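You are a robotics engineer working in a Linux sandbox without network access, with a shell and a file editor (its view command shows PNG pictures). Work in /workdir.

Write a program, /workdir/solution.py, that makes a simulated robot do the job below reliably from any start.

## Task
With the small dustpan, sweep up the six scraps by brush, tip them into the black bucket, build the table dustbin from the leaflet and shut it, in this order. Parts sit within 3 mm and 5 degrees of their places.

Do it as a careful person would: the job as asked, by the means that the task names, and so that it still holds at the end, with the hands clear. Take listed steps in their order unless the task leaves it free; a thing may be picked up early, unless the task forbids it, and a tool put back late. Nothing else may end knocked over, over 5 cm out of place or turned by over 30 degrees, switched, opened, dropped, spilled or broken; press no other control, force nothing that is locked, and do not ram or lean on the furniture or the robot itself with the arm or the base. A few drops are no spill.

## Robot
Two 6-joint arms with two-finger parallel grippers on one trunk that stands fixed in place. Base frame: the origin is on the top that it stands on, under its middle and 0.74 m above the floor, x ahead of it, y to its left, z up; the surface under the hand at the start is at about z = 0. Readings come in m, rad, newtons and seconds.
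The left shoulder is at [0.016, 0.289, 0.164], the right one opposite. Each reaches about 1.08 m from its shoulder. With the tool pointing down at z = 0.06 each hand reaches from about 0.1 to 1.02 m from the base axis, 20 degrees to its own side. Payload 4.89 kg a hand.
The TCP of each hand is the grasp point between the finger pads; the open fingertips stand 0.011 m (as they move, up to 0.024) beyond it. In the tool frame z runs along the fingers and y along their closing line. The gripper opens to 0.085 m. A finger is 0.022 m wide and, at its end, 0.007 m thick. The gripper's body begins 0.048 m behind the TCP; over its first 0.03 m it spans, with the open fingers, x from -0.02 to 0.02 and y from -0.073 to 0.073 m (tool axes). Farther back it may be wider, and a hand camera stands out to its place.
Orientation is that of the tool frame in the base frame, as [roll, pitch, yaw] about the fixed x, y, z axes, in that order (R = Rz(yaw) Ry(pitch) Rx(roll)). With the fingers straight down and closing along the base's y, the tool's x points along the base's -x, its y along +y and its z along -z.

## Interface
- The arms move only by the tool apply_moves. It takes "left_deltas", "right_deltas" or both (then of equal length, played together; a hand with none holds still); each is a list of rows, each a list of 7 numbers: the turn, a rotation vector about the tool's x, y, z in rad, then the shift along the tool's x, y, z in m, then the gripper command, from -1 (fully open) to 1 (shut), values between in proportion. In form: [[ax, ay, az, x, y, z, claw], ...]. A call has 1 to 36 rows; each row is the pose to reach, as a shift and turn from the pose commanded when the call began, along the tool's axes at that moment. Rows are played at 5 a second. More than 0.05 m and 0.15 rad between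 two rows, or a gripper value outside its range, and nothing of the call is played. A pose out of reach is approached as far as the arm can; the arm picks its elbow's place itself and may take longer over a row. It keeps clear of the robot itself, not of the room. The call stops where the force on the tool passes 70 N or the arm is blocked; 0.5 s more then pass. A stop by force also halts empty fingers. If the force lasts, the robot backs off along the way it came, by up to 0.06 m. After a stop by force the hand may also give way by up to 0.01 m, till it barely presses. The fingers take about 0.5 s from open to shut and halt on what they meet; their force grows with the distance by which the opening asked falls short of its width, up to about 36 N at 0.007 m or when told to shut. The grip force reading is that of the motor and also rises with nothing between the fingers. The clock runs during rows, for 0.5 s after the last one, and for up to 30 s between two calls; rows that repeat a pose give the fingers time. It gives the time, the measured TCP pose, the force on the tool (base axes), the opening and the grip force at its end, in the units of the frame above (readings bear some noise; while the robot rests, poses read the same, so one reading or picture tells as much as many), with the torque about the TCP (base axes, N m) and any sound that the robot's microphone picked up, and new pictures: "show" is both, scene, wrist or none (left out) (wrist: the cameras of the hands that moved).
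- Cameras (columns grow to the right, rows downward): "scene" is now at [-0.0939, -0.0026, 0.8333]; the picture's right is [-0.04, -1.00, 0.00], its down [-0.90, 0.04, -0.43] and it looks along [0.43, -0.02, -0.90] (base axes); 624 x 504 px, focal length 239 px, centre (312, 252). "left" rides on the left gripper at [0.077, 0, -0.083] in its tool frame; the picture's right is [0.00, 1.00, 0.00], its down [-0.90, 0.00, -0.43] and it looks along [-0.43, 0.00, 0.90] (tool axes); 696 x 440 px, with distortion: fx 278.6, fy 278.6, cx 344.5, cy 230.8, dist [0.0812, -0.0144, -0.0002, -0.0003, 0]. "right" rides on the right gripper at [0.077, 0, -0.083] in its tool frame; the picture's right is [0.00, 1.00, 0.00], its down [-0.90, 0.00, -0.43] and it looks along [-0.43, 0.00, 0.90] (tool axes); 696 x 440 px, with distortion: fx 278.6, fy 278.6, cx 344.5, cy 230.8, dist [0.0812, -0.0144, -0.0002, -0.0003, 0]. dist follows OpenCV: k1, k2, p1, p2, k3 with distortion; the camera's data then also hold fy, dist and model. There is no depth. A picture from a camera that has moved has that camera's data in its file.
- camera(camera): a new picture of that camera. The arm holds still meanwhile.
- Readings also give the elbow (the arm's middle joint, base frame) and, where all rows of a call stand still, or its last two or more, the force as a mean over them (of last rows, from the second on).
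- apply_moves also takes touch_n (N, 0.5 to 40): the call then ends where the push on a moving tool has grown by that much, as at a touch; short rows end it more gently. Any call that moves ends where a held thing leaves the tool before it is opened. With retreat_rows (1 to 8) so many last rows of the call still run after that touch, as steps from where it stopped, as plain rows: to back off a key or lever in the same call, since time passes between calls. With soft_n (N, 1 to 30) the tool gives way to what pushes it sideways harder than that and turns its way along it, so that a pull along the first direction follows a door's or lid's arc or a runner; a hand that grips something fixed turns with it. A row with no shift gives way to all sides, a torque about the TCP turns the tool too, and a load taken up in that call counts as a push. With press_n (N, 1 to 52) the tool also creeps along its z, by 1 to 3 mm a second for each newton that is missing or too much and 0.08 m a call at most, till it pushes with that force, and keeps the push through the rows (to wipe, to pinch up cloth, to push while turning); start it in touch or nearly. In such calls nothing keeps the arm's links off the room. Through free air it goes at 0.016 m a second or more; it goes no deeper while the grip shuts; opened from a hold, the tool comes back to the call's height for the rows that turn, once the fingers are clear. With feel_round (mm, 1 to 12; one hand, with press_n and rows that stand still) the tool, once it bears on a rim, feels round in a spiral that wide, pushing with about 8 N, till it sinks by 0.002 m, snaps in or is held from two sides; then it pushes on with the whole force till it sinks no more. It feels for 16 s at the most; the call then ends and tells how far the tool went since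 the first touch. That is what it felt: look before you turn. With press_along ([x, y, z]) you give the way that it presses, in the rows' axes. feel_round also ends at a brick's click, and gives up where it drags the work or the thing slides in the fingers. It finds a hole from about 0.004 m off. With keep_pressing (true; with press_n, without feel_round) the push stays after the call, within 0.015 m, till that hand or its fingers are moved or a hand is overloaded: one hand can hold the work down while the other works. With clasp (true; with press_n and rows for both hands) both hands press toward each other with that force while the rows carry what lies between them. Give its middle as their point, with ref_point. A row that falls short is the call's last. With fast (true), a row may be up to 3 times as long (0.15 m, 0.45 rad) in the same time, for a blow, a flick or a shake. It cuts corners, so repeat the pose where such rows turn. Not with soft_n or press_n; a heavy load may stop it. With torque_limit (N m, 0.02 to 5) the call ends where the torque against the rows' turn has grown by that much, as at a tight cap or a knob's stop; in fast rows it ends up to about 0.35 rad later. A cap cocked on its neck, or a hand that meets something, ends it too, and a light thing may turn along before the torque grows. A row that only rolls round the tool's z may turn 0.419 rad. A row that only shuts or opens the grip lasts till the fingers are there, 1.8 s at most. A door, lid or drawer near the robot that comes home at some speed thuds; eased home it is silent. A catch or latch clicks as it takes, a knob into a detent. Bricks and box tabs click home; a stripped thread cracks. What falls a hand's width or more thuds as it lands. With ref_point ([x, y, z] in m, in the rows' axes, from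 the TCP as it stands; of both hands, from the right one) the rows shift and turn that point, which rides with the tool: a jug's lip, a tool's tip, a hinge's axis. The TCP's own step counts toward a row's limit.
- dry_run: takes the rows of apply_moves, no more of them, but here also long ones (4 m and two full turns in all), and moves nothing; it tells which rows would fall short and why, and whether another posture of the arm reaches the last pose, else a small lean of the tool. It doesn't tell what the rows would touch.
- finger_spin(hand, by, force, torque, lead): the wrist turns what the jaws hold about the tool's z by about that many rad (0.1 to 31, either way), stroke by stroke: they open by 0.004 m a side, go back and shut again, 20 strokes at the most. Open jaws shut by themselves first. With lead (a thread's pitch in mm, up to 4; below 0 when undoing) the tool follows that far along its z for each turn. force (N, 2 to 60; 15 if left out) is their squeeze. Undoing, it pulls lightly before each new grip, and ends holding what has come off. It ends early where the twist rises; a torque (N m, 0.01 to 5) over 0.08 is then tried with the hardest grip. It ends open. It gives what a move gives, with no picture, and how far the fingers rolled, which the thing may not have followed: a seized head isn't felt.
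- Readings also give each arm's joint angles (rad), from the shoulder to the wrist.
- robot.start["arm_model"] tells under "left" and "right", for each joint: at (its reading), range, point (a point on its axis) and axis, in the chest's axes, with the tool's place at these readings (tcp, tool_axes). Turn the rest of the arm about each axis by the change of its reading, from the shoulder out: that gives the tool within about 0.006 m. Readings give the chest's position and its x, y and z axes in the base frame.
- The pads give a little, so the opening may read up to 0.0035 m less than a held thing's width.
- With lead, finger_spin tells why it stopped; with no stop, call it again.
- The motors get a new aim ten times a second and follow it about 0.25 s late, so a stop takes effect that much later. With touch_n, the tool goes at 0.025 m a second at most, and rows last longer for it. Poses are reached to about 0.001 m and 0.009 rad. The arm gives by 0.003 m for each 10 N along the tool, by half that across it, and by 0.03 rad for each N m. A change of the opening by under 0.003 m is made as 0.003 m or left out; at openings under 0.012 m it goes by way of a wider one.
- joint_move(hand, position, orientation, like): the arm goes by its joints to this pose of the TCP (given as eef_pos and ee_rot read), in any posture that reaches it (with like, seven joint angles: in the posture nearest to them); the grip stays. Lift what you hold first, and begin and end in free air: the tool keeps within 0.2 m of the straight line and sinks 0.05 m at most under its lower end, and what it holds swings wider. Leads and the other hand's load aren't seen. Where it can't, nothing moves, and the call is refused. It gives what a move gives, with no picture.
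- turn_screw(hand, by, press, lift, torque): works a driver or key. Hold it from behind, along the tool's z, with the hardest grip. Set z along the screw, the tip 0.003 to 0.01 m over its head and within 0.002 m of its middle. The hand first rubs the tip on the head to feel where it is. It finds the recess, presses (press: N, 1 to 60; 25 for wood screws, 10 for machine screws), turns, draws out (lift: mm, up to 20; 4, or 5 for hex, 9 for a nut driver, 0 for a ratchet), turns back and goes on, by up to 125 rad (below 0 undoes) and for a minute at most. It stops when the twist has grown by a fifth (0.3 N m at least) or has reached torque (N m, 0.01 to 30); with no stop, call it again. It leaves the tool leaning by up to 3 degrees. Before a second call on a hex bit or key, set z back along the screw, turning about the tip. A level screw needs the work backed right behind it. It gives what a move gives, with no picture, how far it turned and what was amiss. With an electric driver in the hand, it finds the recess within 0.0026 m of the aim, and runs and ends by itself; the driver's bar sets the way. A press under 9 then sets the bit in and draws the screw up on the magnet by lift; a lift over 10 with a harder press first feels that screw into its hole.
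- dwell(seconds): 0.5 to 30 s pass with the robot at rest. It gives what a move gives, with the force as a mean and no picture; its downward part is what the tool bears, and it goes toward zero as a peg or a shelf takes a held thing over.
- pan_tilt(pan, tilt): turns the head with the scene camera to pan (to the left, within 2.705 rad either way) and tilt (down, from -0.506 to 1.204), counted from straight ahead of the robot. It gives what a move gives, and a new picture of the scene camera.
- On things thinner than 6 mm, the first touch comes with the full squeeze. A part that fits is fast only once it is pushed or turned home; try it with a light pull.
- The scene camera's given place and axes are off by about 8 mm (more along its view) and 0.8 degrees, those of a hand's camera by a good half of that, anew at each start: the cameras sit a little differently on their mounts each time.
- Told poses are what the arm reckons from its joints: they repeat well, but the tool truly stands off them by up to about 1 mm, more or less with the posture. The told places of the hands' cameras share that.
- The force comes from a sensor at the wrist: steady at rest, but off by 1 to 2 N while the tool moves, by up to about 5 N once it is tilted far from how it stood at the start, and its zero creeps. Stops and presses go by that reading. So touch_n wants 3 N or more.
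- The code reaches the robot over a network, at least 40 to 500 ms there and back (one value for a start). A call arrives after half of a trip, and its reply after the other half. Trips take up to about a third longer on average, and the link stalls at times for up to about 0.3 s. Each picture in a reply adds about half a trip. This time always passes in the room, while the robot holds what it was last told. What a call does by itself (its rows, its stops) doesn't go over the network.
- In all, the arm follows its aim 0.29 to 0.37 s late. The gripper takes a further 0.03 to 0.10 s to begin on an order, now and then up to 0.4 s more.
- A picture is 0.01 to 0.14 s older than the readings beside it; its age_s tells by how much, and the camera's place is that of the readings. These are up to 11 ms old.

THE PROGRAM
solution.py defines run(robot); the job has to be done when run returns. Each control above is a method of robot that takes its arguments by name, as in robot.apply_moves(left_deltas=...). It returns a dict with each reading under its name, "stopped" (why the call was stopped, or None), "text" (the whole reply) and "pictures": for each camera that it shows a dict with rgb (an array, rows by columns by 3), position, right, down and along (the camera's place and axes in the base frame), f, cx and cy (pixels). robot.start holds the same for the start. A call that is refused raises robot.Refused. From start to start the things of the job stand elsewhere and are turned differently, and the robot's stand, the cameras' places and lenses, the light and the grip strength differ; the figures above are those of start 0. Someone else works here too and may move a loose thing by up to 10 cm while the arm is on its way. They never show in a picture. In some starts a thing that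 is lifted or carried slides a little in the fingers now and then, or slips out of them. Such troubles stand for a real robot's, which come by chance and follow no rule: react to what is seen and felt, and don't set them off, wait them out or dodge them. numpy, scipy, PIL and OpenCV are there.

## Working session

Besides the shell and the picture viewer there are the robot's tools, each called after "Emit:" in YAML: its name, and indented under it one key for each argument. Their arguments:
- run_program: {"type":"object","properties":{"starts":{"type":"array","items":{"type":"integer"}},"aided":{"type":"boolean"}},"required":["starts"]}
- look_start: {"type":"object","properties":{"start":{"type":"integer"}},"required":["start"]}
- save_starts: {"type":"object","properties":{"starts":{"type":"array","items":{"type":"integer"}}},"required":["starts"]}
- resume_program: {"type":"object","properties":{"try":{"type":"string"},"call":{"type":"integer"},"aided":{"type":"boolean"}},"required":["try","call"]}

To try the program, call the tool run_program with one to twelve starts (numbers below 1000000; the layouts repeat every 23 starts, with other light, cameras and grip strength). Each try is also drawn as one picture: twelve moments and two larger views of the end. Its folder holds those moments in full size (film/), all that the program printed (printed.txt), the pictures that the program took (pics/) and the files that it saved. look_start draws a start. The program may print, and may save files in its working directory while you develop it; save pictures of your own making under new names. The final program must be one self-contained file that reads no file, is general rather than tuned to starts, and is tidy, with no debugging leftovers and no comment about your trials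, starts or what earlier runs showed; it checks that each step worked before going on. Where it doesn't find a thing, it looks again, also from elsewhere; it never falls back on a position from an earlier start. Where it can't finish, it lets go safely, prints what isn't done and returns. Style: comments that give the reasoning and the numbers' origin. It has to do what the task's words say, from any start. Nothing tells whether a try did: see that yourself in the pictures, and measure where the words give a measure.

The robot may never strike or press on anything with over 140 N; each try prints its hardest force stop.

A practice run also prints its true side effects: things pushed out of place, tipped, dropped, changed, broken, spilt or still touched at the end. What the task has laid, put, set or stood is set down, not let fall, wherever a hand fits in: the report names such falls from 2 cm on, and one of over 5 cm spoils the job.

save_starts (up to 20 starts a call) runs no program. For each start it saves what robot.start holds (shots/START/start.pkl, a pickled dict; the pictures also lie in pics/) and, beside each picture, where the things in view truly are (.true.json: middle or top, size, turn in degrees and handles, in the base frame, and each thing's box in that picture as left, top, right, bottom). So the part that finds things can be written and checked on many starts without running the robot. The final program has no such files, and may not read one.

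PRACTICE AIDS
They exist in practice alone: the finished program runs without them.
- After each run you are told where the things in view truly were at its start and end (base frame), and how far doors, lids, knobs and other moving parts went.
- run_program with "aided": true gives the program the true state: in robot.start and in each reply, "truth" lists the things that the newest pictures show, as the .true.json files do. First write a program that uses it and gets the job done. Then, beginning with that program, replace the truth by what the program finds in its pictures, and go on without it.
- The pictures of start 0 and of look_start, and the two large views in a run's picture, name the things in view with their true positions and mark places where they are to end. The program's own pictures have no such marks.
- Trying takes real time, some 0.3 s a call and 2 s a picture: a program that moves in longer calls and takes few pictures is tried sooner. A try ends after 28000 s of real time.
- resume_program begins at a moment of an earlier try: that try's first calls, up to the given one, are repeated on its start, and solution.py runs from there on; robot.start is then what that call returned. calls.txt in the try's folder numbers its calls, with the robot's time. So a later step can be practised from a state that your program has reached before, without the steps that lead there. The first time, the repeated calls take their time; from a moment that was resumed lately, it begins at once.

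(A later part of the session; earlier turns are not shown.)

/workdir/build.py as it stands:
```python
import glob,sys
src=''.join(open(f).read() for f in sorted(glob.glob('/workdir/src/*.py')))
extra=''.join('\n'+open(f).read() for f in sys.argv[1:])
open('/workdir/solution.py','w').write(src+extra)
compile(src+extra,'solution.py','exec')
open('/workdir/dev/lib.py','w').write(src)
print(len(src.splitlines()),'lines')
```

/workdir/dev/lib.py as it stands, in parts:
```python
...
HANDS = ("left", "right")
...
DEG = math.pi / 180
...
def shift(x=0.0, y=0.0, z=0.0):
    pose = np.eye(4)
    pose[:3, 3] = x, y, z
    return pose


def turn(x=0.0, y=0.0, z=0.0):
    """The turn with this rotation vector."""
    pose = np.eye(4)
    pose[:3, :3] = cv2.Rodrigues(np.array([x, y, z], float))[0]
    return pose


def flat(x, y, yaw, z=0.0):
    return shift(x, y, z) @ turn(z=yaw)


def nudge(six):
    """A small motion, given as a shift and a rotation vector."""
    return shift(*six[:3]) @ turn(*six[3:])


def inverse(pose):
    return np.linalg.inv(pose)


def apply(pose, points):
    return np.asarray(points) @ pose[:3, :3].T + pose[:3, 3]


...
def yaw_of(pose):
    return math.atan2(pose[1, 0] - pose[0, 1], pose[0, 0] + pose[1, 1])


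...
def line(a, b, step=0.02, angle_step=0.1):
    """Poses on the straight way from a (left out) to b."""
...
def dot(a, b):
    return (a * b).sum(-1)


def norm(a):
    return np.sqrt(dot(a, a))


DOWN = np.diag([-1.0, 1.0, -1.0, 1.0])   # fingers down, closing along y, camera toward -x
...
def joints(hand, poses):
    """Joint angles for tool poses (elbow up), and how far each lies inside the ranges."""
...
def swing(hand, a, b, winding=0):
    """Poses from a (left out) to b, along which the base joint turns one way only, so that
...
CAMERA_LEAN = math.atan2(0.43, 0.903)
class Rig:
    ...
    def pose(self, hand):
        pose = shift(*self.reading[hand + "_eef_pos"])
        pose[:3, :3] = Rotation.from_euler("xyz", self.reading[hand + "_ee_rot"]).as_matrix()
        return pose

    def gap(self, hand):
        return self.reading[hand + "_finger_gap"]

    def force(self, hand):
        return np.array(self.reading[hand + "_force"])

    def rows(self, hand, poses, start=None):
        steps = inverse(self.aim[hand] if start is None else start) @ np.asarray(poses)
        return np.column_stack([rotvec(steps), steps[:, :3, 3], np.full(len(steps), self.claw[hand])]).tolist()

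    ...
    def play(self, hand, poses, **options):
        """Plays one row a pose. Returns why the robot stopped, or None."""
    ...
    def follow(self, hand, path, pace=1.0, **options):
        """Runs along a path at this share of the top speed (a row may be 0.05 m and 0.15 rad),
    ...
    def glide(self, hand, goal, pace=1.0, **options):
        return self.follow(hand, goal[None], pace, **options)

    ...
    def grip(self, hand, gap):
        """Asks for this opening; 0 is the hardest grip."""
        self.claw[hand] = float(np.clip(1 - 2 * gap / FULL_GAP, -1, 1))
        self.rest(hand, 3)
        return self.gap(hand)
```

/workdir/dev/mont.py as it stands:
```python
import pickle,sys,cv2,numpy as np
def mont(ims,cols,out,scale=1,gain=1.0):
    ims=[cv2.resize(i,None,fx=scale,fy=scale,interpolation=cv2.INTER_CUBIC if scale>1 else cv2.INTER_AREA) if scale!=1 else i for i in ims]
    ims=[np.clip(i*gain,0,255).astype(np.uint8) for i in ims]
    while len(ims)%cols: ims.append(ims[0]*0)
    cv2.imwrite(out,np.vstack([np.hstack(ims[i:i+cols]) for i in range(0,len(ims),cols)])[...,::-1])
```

View /workdir/pics/t.png

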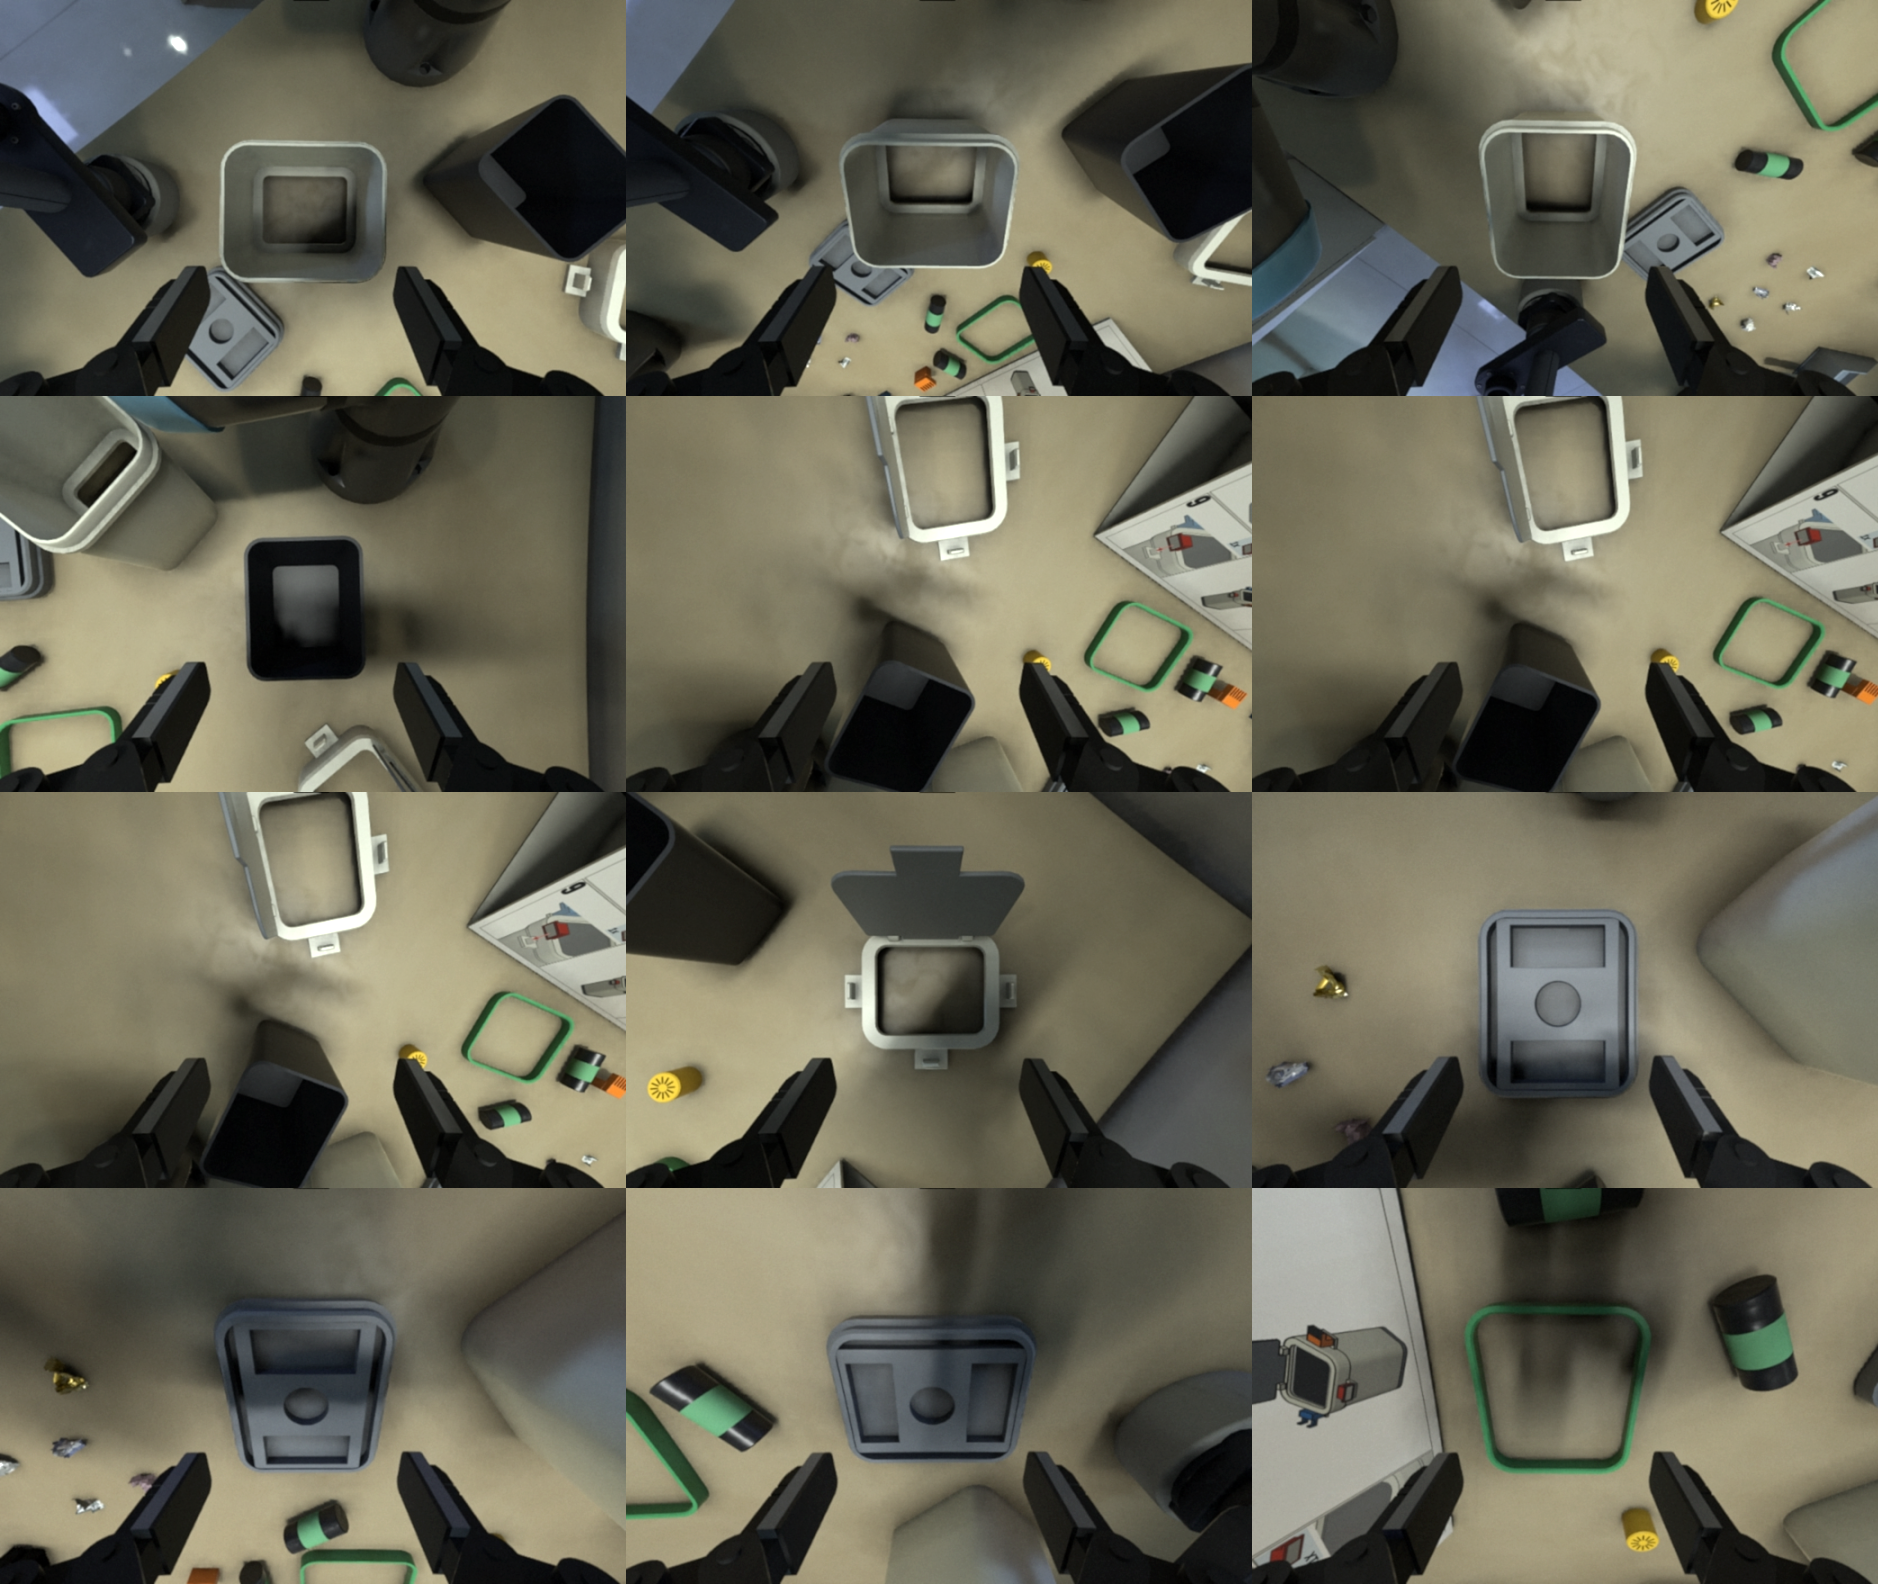

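```bash
cd /workdir; python3 - <<'E'
import pickle,sys
sys.path.insert(0,'dev')
from mont import *
s=pickle.load(open('runs/005_start0/shots.pkl','rb'))
P=[x[2]['pictures'][x[1]] for x in s]
a=[P[i]['rgb'][90:330,185:505] for i in (14,15,16,17,18,19,20,21,22,23,24,25)]
a+=[cv2.resize(P[i]['rgb'][20:380,105:585],(320,240),interpolation=cv2.INTER_AREA) for i in (26,27,28,29)]
mont(a,4,'pics/t.png',1.4,1.3)
E
```

```text
(no output)
```

View /workdir/pics/t.png

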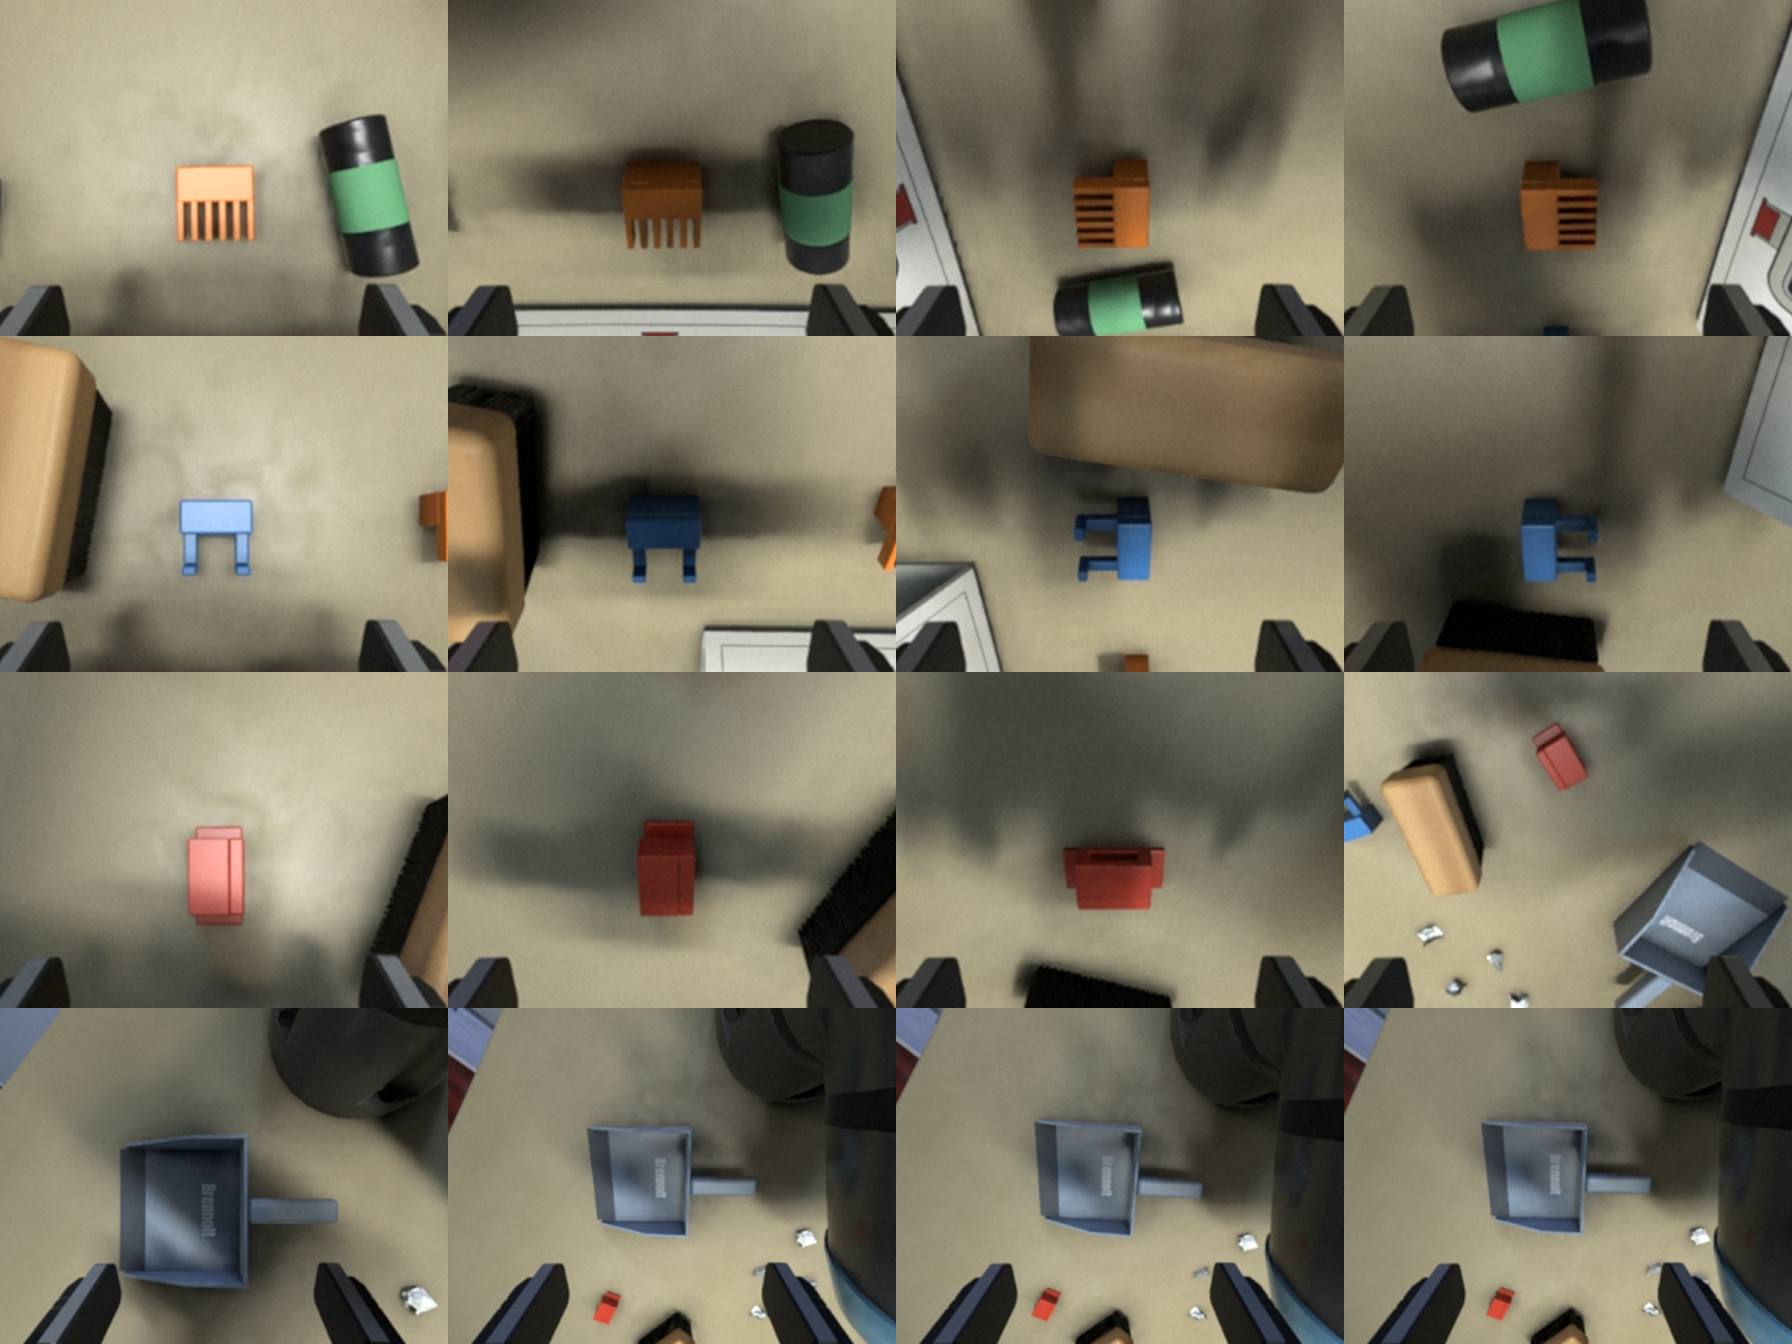

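```bash
cd /workdir; cat > dev/siftcal.py <<'E'
import sys,pickle,itertools
sys.path.insert(0,'/workdir/dev')
from lib import *
K=np.array([[278.6,0,344.5],[0,278.6,230.8],[0,0,1]]);D=np.array([0.0812,-0.0144,-0.0002,-0.0003,0])
def campose(p):
    T=np.eye(4);T[:3,:3]=np.stack([p['right'],p['down'],p['along']],1);T[:3,3]=p['position']
    u,s,vt=np.linalg.svd(T[:3,:3]);T[:3,:3]=u@vt
    return T
def feats(p):
    g=cv2.cvtColor(p['rgb'],cv2.COLOR_RGB2GRAY); g=cv2.resize(g,None,fx=2,fy=2,interpolation=cv2.INTER_CUBIC)
    m=np.full(g.shape,255,np.uint8); m[560:,:520]=0; m[560:,830:]=0
    k,d=cv2.SIFT_create(contrastThreshold=0.01,enable_precise_upscale=True).detectAndCompute(g,m)
    uv=(np.array([x.pt for x in k])+0.5)/2-0.5
    n=cv2.undistortPoints(uv[:,None],K,D)[:,0]; r=np.c_[n,np.ones(len(n))]
    d=np.sqrt(d/d.sum(1,keepdims=True))
    return r/norm(r)[:,None],d
def calib(pics,verbose=False):
    T=[campose(p) for p in pics]; F=[feats(p) for p in pics]; M=[]
    for i,j in itertools.combinations(range(len(pics)),2):
        if norm(T[i][:3,3]-T[j][:3,3])<0.02: continue
        S=F[i][1]@F[j][1].T; o=np.argsort(-S,1)[:,:2]; a=np.arange(len(S))
        d1=np.sqrt(2-2*S[a,o[:,0]]+1e-6);d2=np.sqrt(2-2*S[a,o[:,1]]+1e-6)
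        ok=(d1<0.8*d2)&(S.argmax(0)[o[:,0]]==a)
        M+=[(i,j,*F[i][0][x],*F[j][0][o[x,0]]) for x in a[ok]]
    M=np.array(M); T=np.array(T)
    def res(d,M,full=False):
        C=T@nudge(d); I=M[:,0].astype(int);J=M[:,1].astype(int)
        a=np.einsum('nij,nj->ni',C[I,:3,:3],M[:,2:5]);b=np.einsum('nij,nj->ni',C[J,:3,:3],M[:,5:8])
        t=C[J,:3,3]-C[I,:3,3]; n=np.cross(a,b); s=norm(n)+1e-9
        la=dot(np.cross(t,b),n)/s**2; lb=dot(np.cross(t,a),n)/s**2
        e=dot(t,n)/np.sqrt(dot(np.cross(t,a),np.cross(t,a))+dot(np.cross(t,b),np.cross(t,b)))*278
        if full: return e,la,lb,C[I,:3,3]+a*la[:,None]
        return e
    e,la,lb,X=res(np.zeros(6),M,True); M=M[(abs(e)<10)&(la>0.08)&(lb>0.08)&(la<1)&(X[:,2]>-0.02)&(X[:,2]<0.28)]
    d=np.zeros(6)
    for s in (3,1,0.5,0.3):
        r=optimize.least_squares(lambda d:np.r_[res(d,M),d/np.r_[[0.005]*3,[0.008]*3]*0.1],d,loss='cauchy',f_scale=s,x_scale=1e-3); d=r.x
    e=res(d,M); cov=np.linalg.inv(r.jac.T@r.jac)*0.3**2
    if verbose: print(len(M),(abs(e)<0.6).sum(),'d',np.round(d*1000,1),'sd',np.round(np.sqrt(np.diag(cov))*1000,2))
    return d
if __name__=='__main__':
    out={}
    s=pickle.load(open('runs/008_start0/survey.pkl','rb'))
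    c=pickle.load(open('runs/005_start0/shots.pkl','rb'))
    for h in HANDS:
        A=[x[1] for x in s if x[0]==h];B=[x[2]['pictures'][h] for x in c if x[1]==h]
        calib(A,1);calib(B,1);out[h]=calib(A+B,1)
    pickle.dump(out,open('dev/cal0.pkl','wb'))
E
time python3 dev/siftcal.py
```

```text
986 789 d [ 3.  -5.3  1.1 -6.9  6.6 -4.3] sd [0.23 0.29 0.18 0.58 0.54 0.37]
150 56 d [-4.4 -6.1  4.  -8.6 28.6 -0.9] sd [0.34 0.63 1.27 1.39 1.02 1.49]
1678 1128 d [ 2.9 -4.8  0.8 -6.1  6.4 -3.9] sd [0.17 0.19 0.13 0.45 0.37 0.23]
818 656 d [ 3.6 -3.4  3.7 -6.6 -3.1  3.8] sd [0.22 0.36 0.2  0.67 0.43 0.39]
665 425 d [ 3.4 -3.5  3.4 -5.7 -3.   3.1] sd [0.11 0.13 0.16 0.55 0.5  0.39]
2008 1359 d [ 3.2 -3.7  3.8 -6.9 -2.4  4. ] sd [0.06 0.08 0.1  0.26 0.15 0.2 ]
real	0m18.790s
user	0m26.640s
sys	0m1.149s
```

```bash
cd /workdir; cat > dev/meas.py <<'E'
import sys,pickle
sys.path.insert(0,'/workdir/dev')
from siftcal import *
from mont import mont
CAL=pickle.load(open('/workdir/dev/cal0.pkl','rb'))
def proj(C,X):
    d=apply(inverse(C),X); x=d[...,0]/d[...,2];y=d[...,1]/d[...,2]
    k1,k2,p1,p2,_=D; r2=np.minimum(x*x+y*y,3); g=1+k1*r2+k2*r2*r2
    return np.stack([278.6*(x*g+2*p1*x*y+p2*(r2+2*x*x))+344.5,278.6*(y*g+p1*(r2+2*y*y)+2*p2*x*y)+230.8],-1)
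def plane(rgb,C,F,hx,hy,res,grid=0.01,gain=1.3):
    "view of the xy plane of frame F; x right, y up"
    xs=np.arange(-hx,hx+1e-9,res);ys=np.arange(hy,-hy-1e-9,-res)
    X=apply(F,np.stack(np.broadcast_arrays(xs[None,:],ys[:,None],0.),-1))
    uv=proj(C,X).astype('f4'); im=cv2.remap(rgb,uv[...,0],uv[...,1],cv2.INTER_CUBIC)
    im=np.clip(255*(im/255*gain)**0.8,0,255).astype(np.uint8); o=im.copy()
    for g in np.arange(-0.2,0.2,grid):
        c=(255,0,0) if abs(g)<1e-6 else (0,255,255)
        x=int(round((g+hx)/res));y=int(round((hy-g)/res))
        cv2.line(o,(x,0),(x,o.shape[0]),c,1);cv2.line(o,(0,y),(o.shape[1],y),c,1)
    return cv2.addWeighted(im,0.8,o,0.2,0)
s=pickle.load(open('/workdir/runs/005_start0/shots.pkl','rb'))
V=[(x[2]['pictures'][x[1]]['rgb'],campose(x[2]['pictures'][x[1]])@nudge(CAL[x[1]])) for x in s]
E
python3 - <<'E'
import sys; sys.path.insert(0,'/workdir/dev')
from meas import *
a=[plane(*V[i],flat(0.195,-0.018,-175*DEG,0.022),0.08,0.07,0.00025) for i in (9,10,11)]
a+=[plane(*V[8],flat(0.502,0.404,39*DEG,z),0.1,0.0875,0.00025*1.25) for z in (0.03,0.01)]
a+=[plane(*V[12],flat(0.444,0.058,-84*DEG,0.012),0.08,0.07,0.00025)]
mont(a,3,'pics/t.png')
E
```

```text
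(no output)
```

View /workdir/pics/t.png

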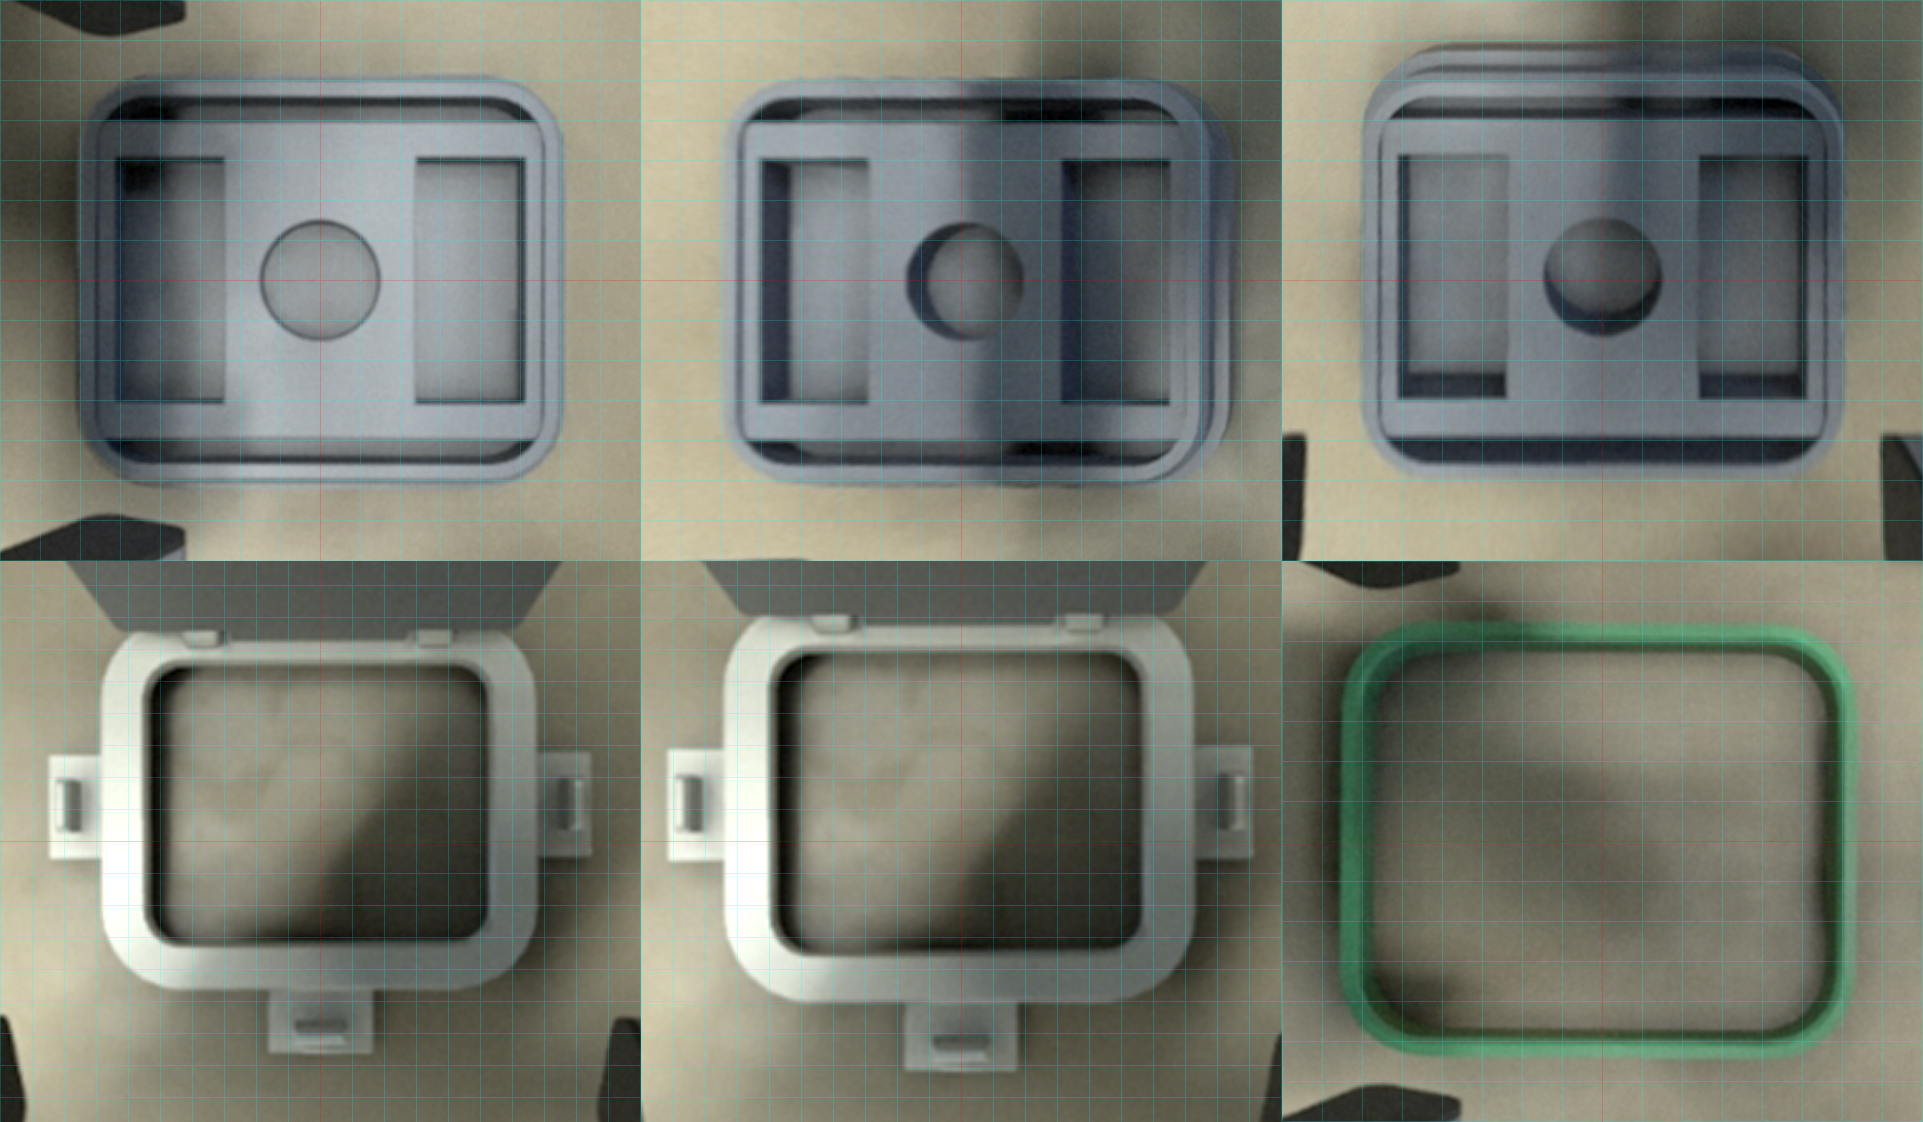

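```bash
cd /workdir; cat > dev/x_lab.py <<'E'

import pickle,os
LOG=open('log.txt','w')
def log(*a):
    print(*[np.round(x,4).tolist() if isinstance(x,(np.ndarray,float,np.floating)) else x for x in a],file=LOG,flush=True)
def camera_at(x,y,z,heading,pitch):
    return flat(x,y,heading*DEG,z) @ turn(y=CAMERA_LEAN-pitch*DEG) @ DOWN @ shift(-0.077,0,0.083)
def camera_on(p,dist,heading,pitch):
    d=np.array([math.cos(heading*DEG)*math.sin(pitch*DEG),math.sin(heading*DEG)*math.sin(pitch*DEG),-math.cos(pitch*DEG)])
    return camera_at(*(np.array(p)-dist*d),heading,pitch)
PARK={'right':shift(0.42,-0.40,0.38)@DOWN,'left':shift(0.45,0.30,0.38)@DOWN}
class Lab(Rig):
    def __init__(s,robot):
        super().__init__(robot); s.shots=[]; s.n=0
    def note(s,reply):
        s.n+=1
        for l in reply['text'].splitlines():
            if any(w in l.lower() for w in ('sound','click','thud','heard','slid','left the')): log('   TEXT',s.n,l[:300])
        return super().note(reply)
    def go(s,h,T,pace=1.0):
        for w in (0,1,-1):
            P=swing(h,s.aim[h],T,w); q,r=joints(h,P)
            if r.min()>0 and np.abs(np.diff(q[:,5])).max()<1: break
        else:
            log('no path',h,T[:3,3],joints(h,T[None])[0][0]); return False
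        st=s.follow(h,P,pace)
        if st: log(h,st)
        return True
    def up(s,h,z,pace=1.0):
        a=s.aim[h].copy()
        if a[2,3]<z: a[2,3]=z; s.glide(h,a,pace)
    def fly(s,h,T,z=0.25,stop=0.0):
        s.up(h,z); b=T.copy(); b[2,3]=max(z,T[2,3])
        if not s.go(h,b): return False
        st=s.glide(h,shift(z=stop)@T,0.7)
        if st: log('fly',st)
        return True
    def shot(s,c,tag=''):
        r=s.robot.camera(camera=c); s.n+=1; s.truth=r.get('truth')
        s.shots.append((tag,c,r['pictures'][c],r.get('truth'),{h:s.pose(h) for h in HANDS}))
        pickle.dump(s.shots,open('shots.pkl','wb')); return s.truth
    def tr(s,*names):
        for t in s.truth or []:
            if any(n in t['name'] for n in names): log('   truth',t['name'],t['centre'],t['yaw'],t['tilt'],t['foot_top_z'])
    def say(s,h,tag):
        log(s.n,tag,'p',s.pose(h)[:3,3],'gap',s.gap(h),'gf',s.reading[h+'_finger_force'],'F',s.force(h),'T',np.array(s.reading[h+'_torque']))
    def lower(s,h,T,n=4,tag='lower'):
        st=s.play(h,line(s.aim[h],T,0.004),touch_n=n); s.say(h,tag+' '+str(st)); return st
    def best(s,h,T):
        c=[T,T@turn(z=math.pi)]; r=[math.pi-abs(joints(h,x[None])[0][0,5]) for x in c]
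        return c[int(np.argmax(r))]
E
cat > dev/x_a.py <<'E'
def run(robot):
    L=Lab(robot); h='right'
    for k in HANDS: L.up(k,0.34)
    L.go('left',PARK['left'])
    PL=flat(0.195,-0.018,5*DEG)
    # side views
    for tag,p,d,hd,pt in (('plinth',(0.195,-0.018,0.012),0.17,150,62),('shell',(0.146,0.156,0.09),0.22,140,70),('brush',(0.435,-0.292,0.03),0.16,-10,60),('brush',(0.435,-0.292,0.03),0.16,-100,55),('pan',(0.251,-0.421,0.02),0.2,-143,55)):
        if L.fly(h,camera_on(p,d,hd,pt),0.25): L.shot(h,tag)
    for tag,p,d,hd,pt in (('collar',(0.502,0.404,0.03),0.2,39,62),('collar',(0.502,0.404,0.03),0.2,-10,55)):
        if L.fly('left',camera_on(p,d,hd,pt),0.3): L.shot('left',tag)
    L.fly('left',PARK['left'],0.3)
    def move(src,dst,zg,open_,zend,tag,sym=True):
        G=shift(z=zg)@DOWN; T=L.best(h,src@G); G=inverse(src)@T
        L.grip(h,open_); L.fly(h,T,0.22); L.grip(h,0); L.say(h,'grip '+tag); L.up(h,0.22); L.say(h,'lifted'); L.shot(h,tag+' held')
        c=[dst@G,dst@turn(z=math.pi)@G]; D=min(c,key=lambda x:abs(joints(h,x[None])[0][0,5])) if sym else c[0]
        L.fly(h,D,0.22,0.02); L.shot(h,tag+' over'); L.lower(h,shift(z=-0.01)@D); L.grip(h,L.gap(h)+0.008); L.up(h,0.12); L.shot(h,tag+' put'); L.tr(tag,'plinth')
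    # rolls: axis is local y, so close along local x
    for (x,y,a),sx in (((0.338,0.001,-141),1),((0.451,-0.056,103),-1)):
        src=flat(x,y,a*DEG)@turn(z=math.pi/2); dst=PL@shift(sx*0.0385,0,0.008)@turn(z=math.pi/2)
        move(src,dst,0.0125+0.021,0.04,0,'roll')
    move(flat(0.357,0.184,0),PL@shift(0,0,0.008),0.014+0.021,0.045,0,'pod')
    L.fly(h,camera_on((0.195,-0.018,0.012),0.17,150,62)); L.shot(h,'plinth full')
    # shell by its wall
    SH=flat(0.146,0.156,[t for t in robot.start['truth'] if 'shell' in t['name']][0]['yaw']*DEG); log(yaw_of(SH)/DEG)
    G=shift(0,-0.0545,0.138+0.024-0.025)@DOWN@turn(z=math.pi)
    L.grip(h,0.025); L.fly(h,SH@G,0.25); L.shot(h,'shell open'); L.grip(h,0); L.say(h,'grip shell'); L.up(h,0.22,0.5); L.say(h,'lifted'); L.shot(h,'shell held'); L.tr('shell')
    L.fly('left',camera_on((0.195,-0.018,0.08),0.27,165,65),0.3)
    L.fly(h,PL@G,0.22,0.04); L.shot(h,'shell over'); L.shot('left','shell over'); L.tr('shell')
    L.lower(h,PL@G); L.shot('left','shell down'); L.tr('shell','plinth')
    for n in (8,15,25):
        r=robot.apply_moves(right_deltas=L.rows(h,[L.aim[h]]*8),press_n=n); L.note(r); L.aim[h]=L.pose(h); L.say(h,'press %d'%n); L.shot('left','shell pressed'); L.tr('shell')
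    log(r['text'])
    L.grip(h,0.025); L.up(h,0.25); L.shot('left','shell left'); L.tr('shell','plinth')
E
python3 build.py dev/x_lab.py dev/x_a.py
```

```text
313 lines
```

Emit:
run_program:
  starts: [0]
  aided: true

```text
start 0: the program ran to its end; ended at 181 s after 106 calls; force stops 0; side effects: none; picture: runs/010_start0/film.png
truly, at the start (base frame, m): small dustpan middle [0.251, -0.421, 0.02], turned 37.0 degrees; black bucket middle [0.264, 0.343, 0.057], turned -178.0 degrees; bin plinth middle [0.195, -0.018, 0.011], turned -175.0 degrees; small bag roll middle [0.338, 0.001, 0.013], turned -141.0 degrees; small bag roll middle [0.451, -0.056, 0.013], turned 103.0 degrees; charcoal pod middle [0.357, 0.184, 0.012], turned 12.0 degrees; liner hoop middle [0.444, 0.058, 0.006], turned -84.0 degrees; bin shell middle [0.146, 0.156, 0.069], turned 50.0 degrees; lid collar middle [0.502, 0.404, 0.018], turned 39.0 degrees; brush comb middle [0.453, -0.117, 0.011], turned 1.0 degrees; brush hook middle [0.458, -0.225, 0.012], turned 180.0 degrees; label clip middle [0.443, -0.381, 0.009], turned -169.0 degrees; hand brush middle [0.435, -0.292, 0.042], turned -10.0 degrees; bristles middle [0.433, -0.301, 0.015], turned to -0.0 degrees (shut -45.0, open 45.0); bristles middle [0.436, -0.284, 0.015], turned to -0.0 degrees (shut -45.0, open 45.0); leaflet middle [0.625, 0.004, 0.133], turned -91.0 degrees
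truly, at the end (base frame, m): small dustpan middle [0.251, -0.421, 0.02], turned 37.0 degrees; black bucket middle [0.264, 0.343, 0.057], turned -178.0 degrees; bin plinth middle [0.195, -0.018, 0.011], turned -175.0 degrees; small bag roll middle [0.232, -0.013, 0.025], turned -175.0 degrees; small bag roll middle [0.156, -0.021, 0.025], turned -175.0 degrees; charcoal pod middle [0.194, -0.018, 0.024], turned 16.0 degrees; liner hoop middle [0.444, 0.058, 0.006], turned -84.0 degrees; bin shell middle [0.195, -0.018, 0.082], turned 5.0 degrees; lid collar middle [0.502, 0.404, 0.018], turned 40.0 degrees; paper crumb middle [0.294, -0.149, 0.007], turned 41.0 degrees; toffee wrapper middle [0.193, -0.178, 0.006], turned -169.0 degrees; torn wrapper corner middle [0.329, -0.209, 0.006], turned 94.0 degrees; milk sweet wrapper middle [0.256, -0.196, 0.007], turned -65.0 degrees; foil crumb middle [0.281, -0.253, 0.005], turned -12.0 degrees; paper crumb middle [0.214, -0.249, 0.007], turned -118.0 degrees; leaflet middle [0.625, 0.004, 0.133], turned -91.0 degrees
truly, parts that move: bristles turns from -45 (shut) to 45 (open) degrees: -0 at the start, -0 to -0 on the way, -0 at the end; bristles turns from -45 (shut) to 45 (open) degrees: -0 at the start, -0 to -0 on the way, -0 at the end; table bin lid turns from 0 (shut) to 96 (open) degrees: 96 at the start, 96 to 96 on the way, 96 at the end; bristles turns from -45 (shut) to 45 (open) degrees: -0 at the start, -0 to -0 on the way, -0 at the end
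```

```bash
cd /workdir; cat runs/010_start0/log.txt; cat > dev/show.py <<'E'
import sys,pickle
sys.path.insert(0,'/workdir/dev')
from mont import *
s=pickle.load(open(f'/workdir/runs/{sys.argv[1]}/shots.pkl','rb'))
if len(sys.argv)==2: print([(i,x[0]) for i,x in enumerate(s)]); sys.exit()
idx=eval(sys.argv[2]); sc=float(sys.argv[3]) if len(sys.argv)>3 else 1; cols=int(sys.argv[4]) if len(sys.argv)>4 else 3
crop=eval(sys.argv[5]) if len(sys.argv)>5 else (40,400,125,565)
ims=[]
for i in idx:
    im=s[i][2]['rgb']; im=cv2.resize(im,(696,440)) if im.shape[0]!=440 else im
    im=np.ascontiguousarray(im[crop[0]:crop[1],crop[2]:crop[3]][::-1,::-1]); im=(255*np.clip(im/255*1.15,0,1)**0.8).astype(np.uint8)
    cv2.putText(im,f'{i} {s[i][0]}',(4,14),0,0.45,(255,255,0)); ims.append(im)
mont(ims,cols,'/workdir/pics/t.png',sc)
E
python3 dev/show.py 010_start0
```

```text
38 grip roll p [0.3381, 0.0009, 0.0334] gap 0.0252 gf 35.5 F [-0.6, 0.1, 1.2] T [-0.02, -0.09, 0.03]
39 lifted p [0.3378, 0.0009, 0.2197] gap 0.0252 gf 35.7 F [-0.3, -0.5, -0.1] T [0.06, -0.07, -0.01]
44 lower stopped in row 6 (right hand): the force on the tool changed by as much as was asked; the commanded pose now lies on the row's line, as far along as the tool got p [0.2337, -0.0143, 0.046] gap 0.0252 gf 36.2 F [0.4, -0.3, 1.7] T [0.02, -0.05, 0.01]
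   truth bin plinth [0.196, -0.018, 0.011] -175.0 0 [0.0, 0.022]
   truth small bag roll [0.236, -0.014, 0.025] -175.0 7 [0.011, 0.039]
   truth small bag roll [0.451, -0.056, 0.013] 103.0 0 [0.0, 0.025]
52 grip roll p [0.4504, -0.0564, 0.0324] gap 0.0252 gf 36.2 F [-0.3, -0.2, 1.2] T [0.03, -0.07, 0.03]
53 lifted p [0.451, -0.0566, 0.2192] gap 0.0252 gf 35.6 F [0.0, -0.2, -0.2] T [0.02, -0.01, -0.01]
59 lower stopped in row 6 (right hand): the force on the tool changed by as much as was asked; the commanded pose now lies on the row's line, as far along as the tool got p [0.1572, -0.0208, 0.046] gap 0.0252 gf 35.8 F [-0.4, 0.5, 2.2] T [-0.01, -0.01, 0.0]
   truth bin plinth [0.196, -0.018, 0.011] -175.0 0 [0.0, 0.022]
   truth small bag roll [0.232, -0.014, 0.025] -175.0 8 [0.011, 0.039]
   truth small bag roll [0.157, -0.021, 0.025] -175.0 0 [0.012, 0.037]
67 grip pod p [0.3569, 0.1828, 0.0359] gap 0.0278 gf 35.9 F [0.1, -0.1, 1.4] T [0.04, -0.02, 0.02]
68 lifted p [0.3565, 0.1828, 0.2206] gap 0.0278 gf 36.4 F [0.0, -0.1, -0.4] T [0.0, -0.01, -0.01]
74 lower stopped in row 6 (right hand): the force on the tool changed by as much as was asked; the commanded pose now lies on the row's line, as far along as the tool got p [0.1949, -0.0182, 0.0475] gap 0.0278 gf 35.2 F [0.0, 0.5, 1.7] T [0.0, -0.06, 0.02]
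   truth bin plinth [0.195, -0.019, 0.011] -175.0 0 [0.0, 0.022]
   truth charcoal pod [0.195, -0.019, 0.024] 16.0 0 [0.012, 0.036]
50.0
87 grip shell p [0.1867, 0.1206, 0.1375] gap 0.0063 gf 34.7 F [0.0, 0.2, 0.6] T [0.02, 0.07, 0.0]
88 lifted p [0.1863, 0.1197, 0.2203] gap 0.0063 gf 35.3 F [-0.2, 0.1, -1.5] T [-0.06, -0.09, -0.02]
   truth bin shell [0.144, 0.155, 0.151] 50.0 1 [0.082, 0.221]
   truth bin shell [0.194, -0.018, 0.109] 5.0 1 [0.039, 0.179]
96 lower stopped in row 9 (right hand): the force on the tool changed by as much as was asked; the commanded pose now lies on the row's line, as far along as the tool got p [0.2001, -0.072, 0.1509] gap 0.0063 gf 35.0 F [0.0, 0.0, -0.9] T [-0.01, -0.04, 0.0]
   truth bin plinth [0.195, -0.018, 0.011] -175.0 0 [0.0, 0.022]
   truth bin shell [0.195, -0.018, 0.083] 5.0 0 [0.013, 0.152]
98 press 8 p [0.1998, -0.0725, 0.1501] gap 0.0063 gf 35.8 F [1.4, -1.6, 5.2] T [0.12, -0.03, -0.03]
   truth bin shell [0.194, -0.018, 0.082] 5.0 0 [0.013, 0.151]
100 press 15 p [0.2001, -0.0725, 0.1499] gap 0.0063 gf 35.4 F [0.5, -4.5, 15.6] T [0.12, 0.04, -0.04]
   truth bin shell [0.195, -0.018, 0.082] 5.0 0 [0.013, 0.151]
102 press 25 p [0.2002, -0.0732, 0.1489] gap 0.0063 gf 35.1 F [-0.7, -7.5, 23.3] T [0.23, 0.06, -0.02]
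   truth bin shell [0.195, -0.018, 0.082] 5.0 1 [0.012, 0.151]
t: 176.8
left_eef_pos: [0.3224, -0.0521, 0.2118]
left_ee_rot: [3.138, 0.687, -0.264]
left_force: [2.6, -0.3, 0.7]
left_mean force: [2.56, -0.27, 0.84]
left_torque: [0.01, 0.25, 0.01]
left_finger_gap: 0.0851
left_finger_force: 0.1
left_joint angles: [0.688, 0.438, 0.0, 1.365, 1.162, 1.304, -2.805]
left_elbow: [0.1952, 0.3, 0.5489]
right_eef_pos: [0.2002, -0.0732, 0.1489]
right_ee_rot: [-3.131, 0.0, 0.091]
right_force: [-0.7, -7.5, 23.3]
right_mean force: [-0.46, -7.02, 22.27]
right_torque: [0.23, 0.06, -0.02]
right_finger_gap: 0.0063
right_finger_force: 35.1
right_joint angles: [0.815, -0.23, 0.0, 2.3, 2.075, 1.564, -2.417]
right_elbow: [-0.0119, -0.4859, 0.5781]
right joints allow a turn about the tool's z of: [5.411, -0.524]
chest position: [-0.0001, 0.0001, 0.1638]
chest axes: [[1.0, 0.0, 0.0001], [0.0, 1.0, 0.0], [-0.0001, 0.0, 1.0]]
head pan, tilt: [-0.04, 1.122]
   truth bin plinth [0.195, -0.018, 0.011] -175.0 0 [0.0, 0.022]
   truth bin shell [0.195, -0.018, 0.082] 5.0 0 [0.013, 0.151]
[(0, 'plinth'), (1, 'shell'), (2, 'brush'), (3, 'brush'), (4, 'pan'), (5, 'collar'), (6, 'collar'), (7, 'roll held'), (8, 'roll over'), (9, 'roll put'), (10, 'roll held'), (11, 'roll over'), (12, 'roll put'), (13, 'pod held'), (14, 'pod over'), (15, 'pod put'), (16, 'plinth full'), (17, 'shell open'), (18, 'shell held'), (19, 'shell over'), (20, 'shell over'), (21, 'shell down'), (22, 'shell pressed'), (23, 'shell pressed'), (24, 'shell pressed'), (25, 'shell left')]
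```

```bash
cd /workdir; python3 dev/show.py 010_start0 "[0,1,2,3,4,5,6,9,16,18,20,24]" 1.05 4
```

```text
(no output)
```

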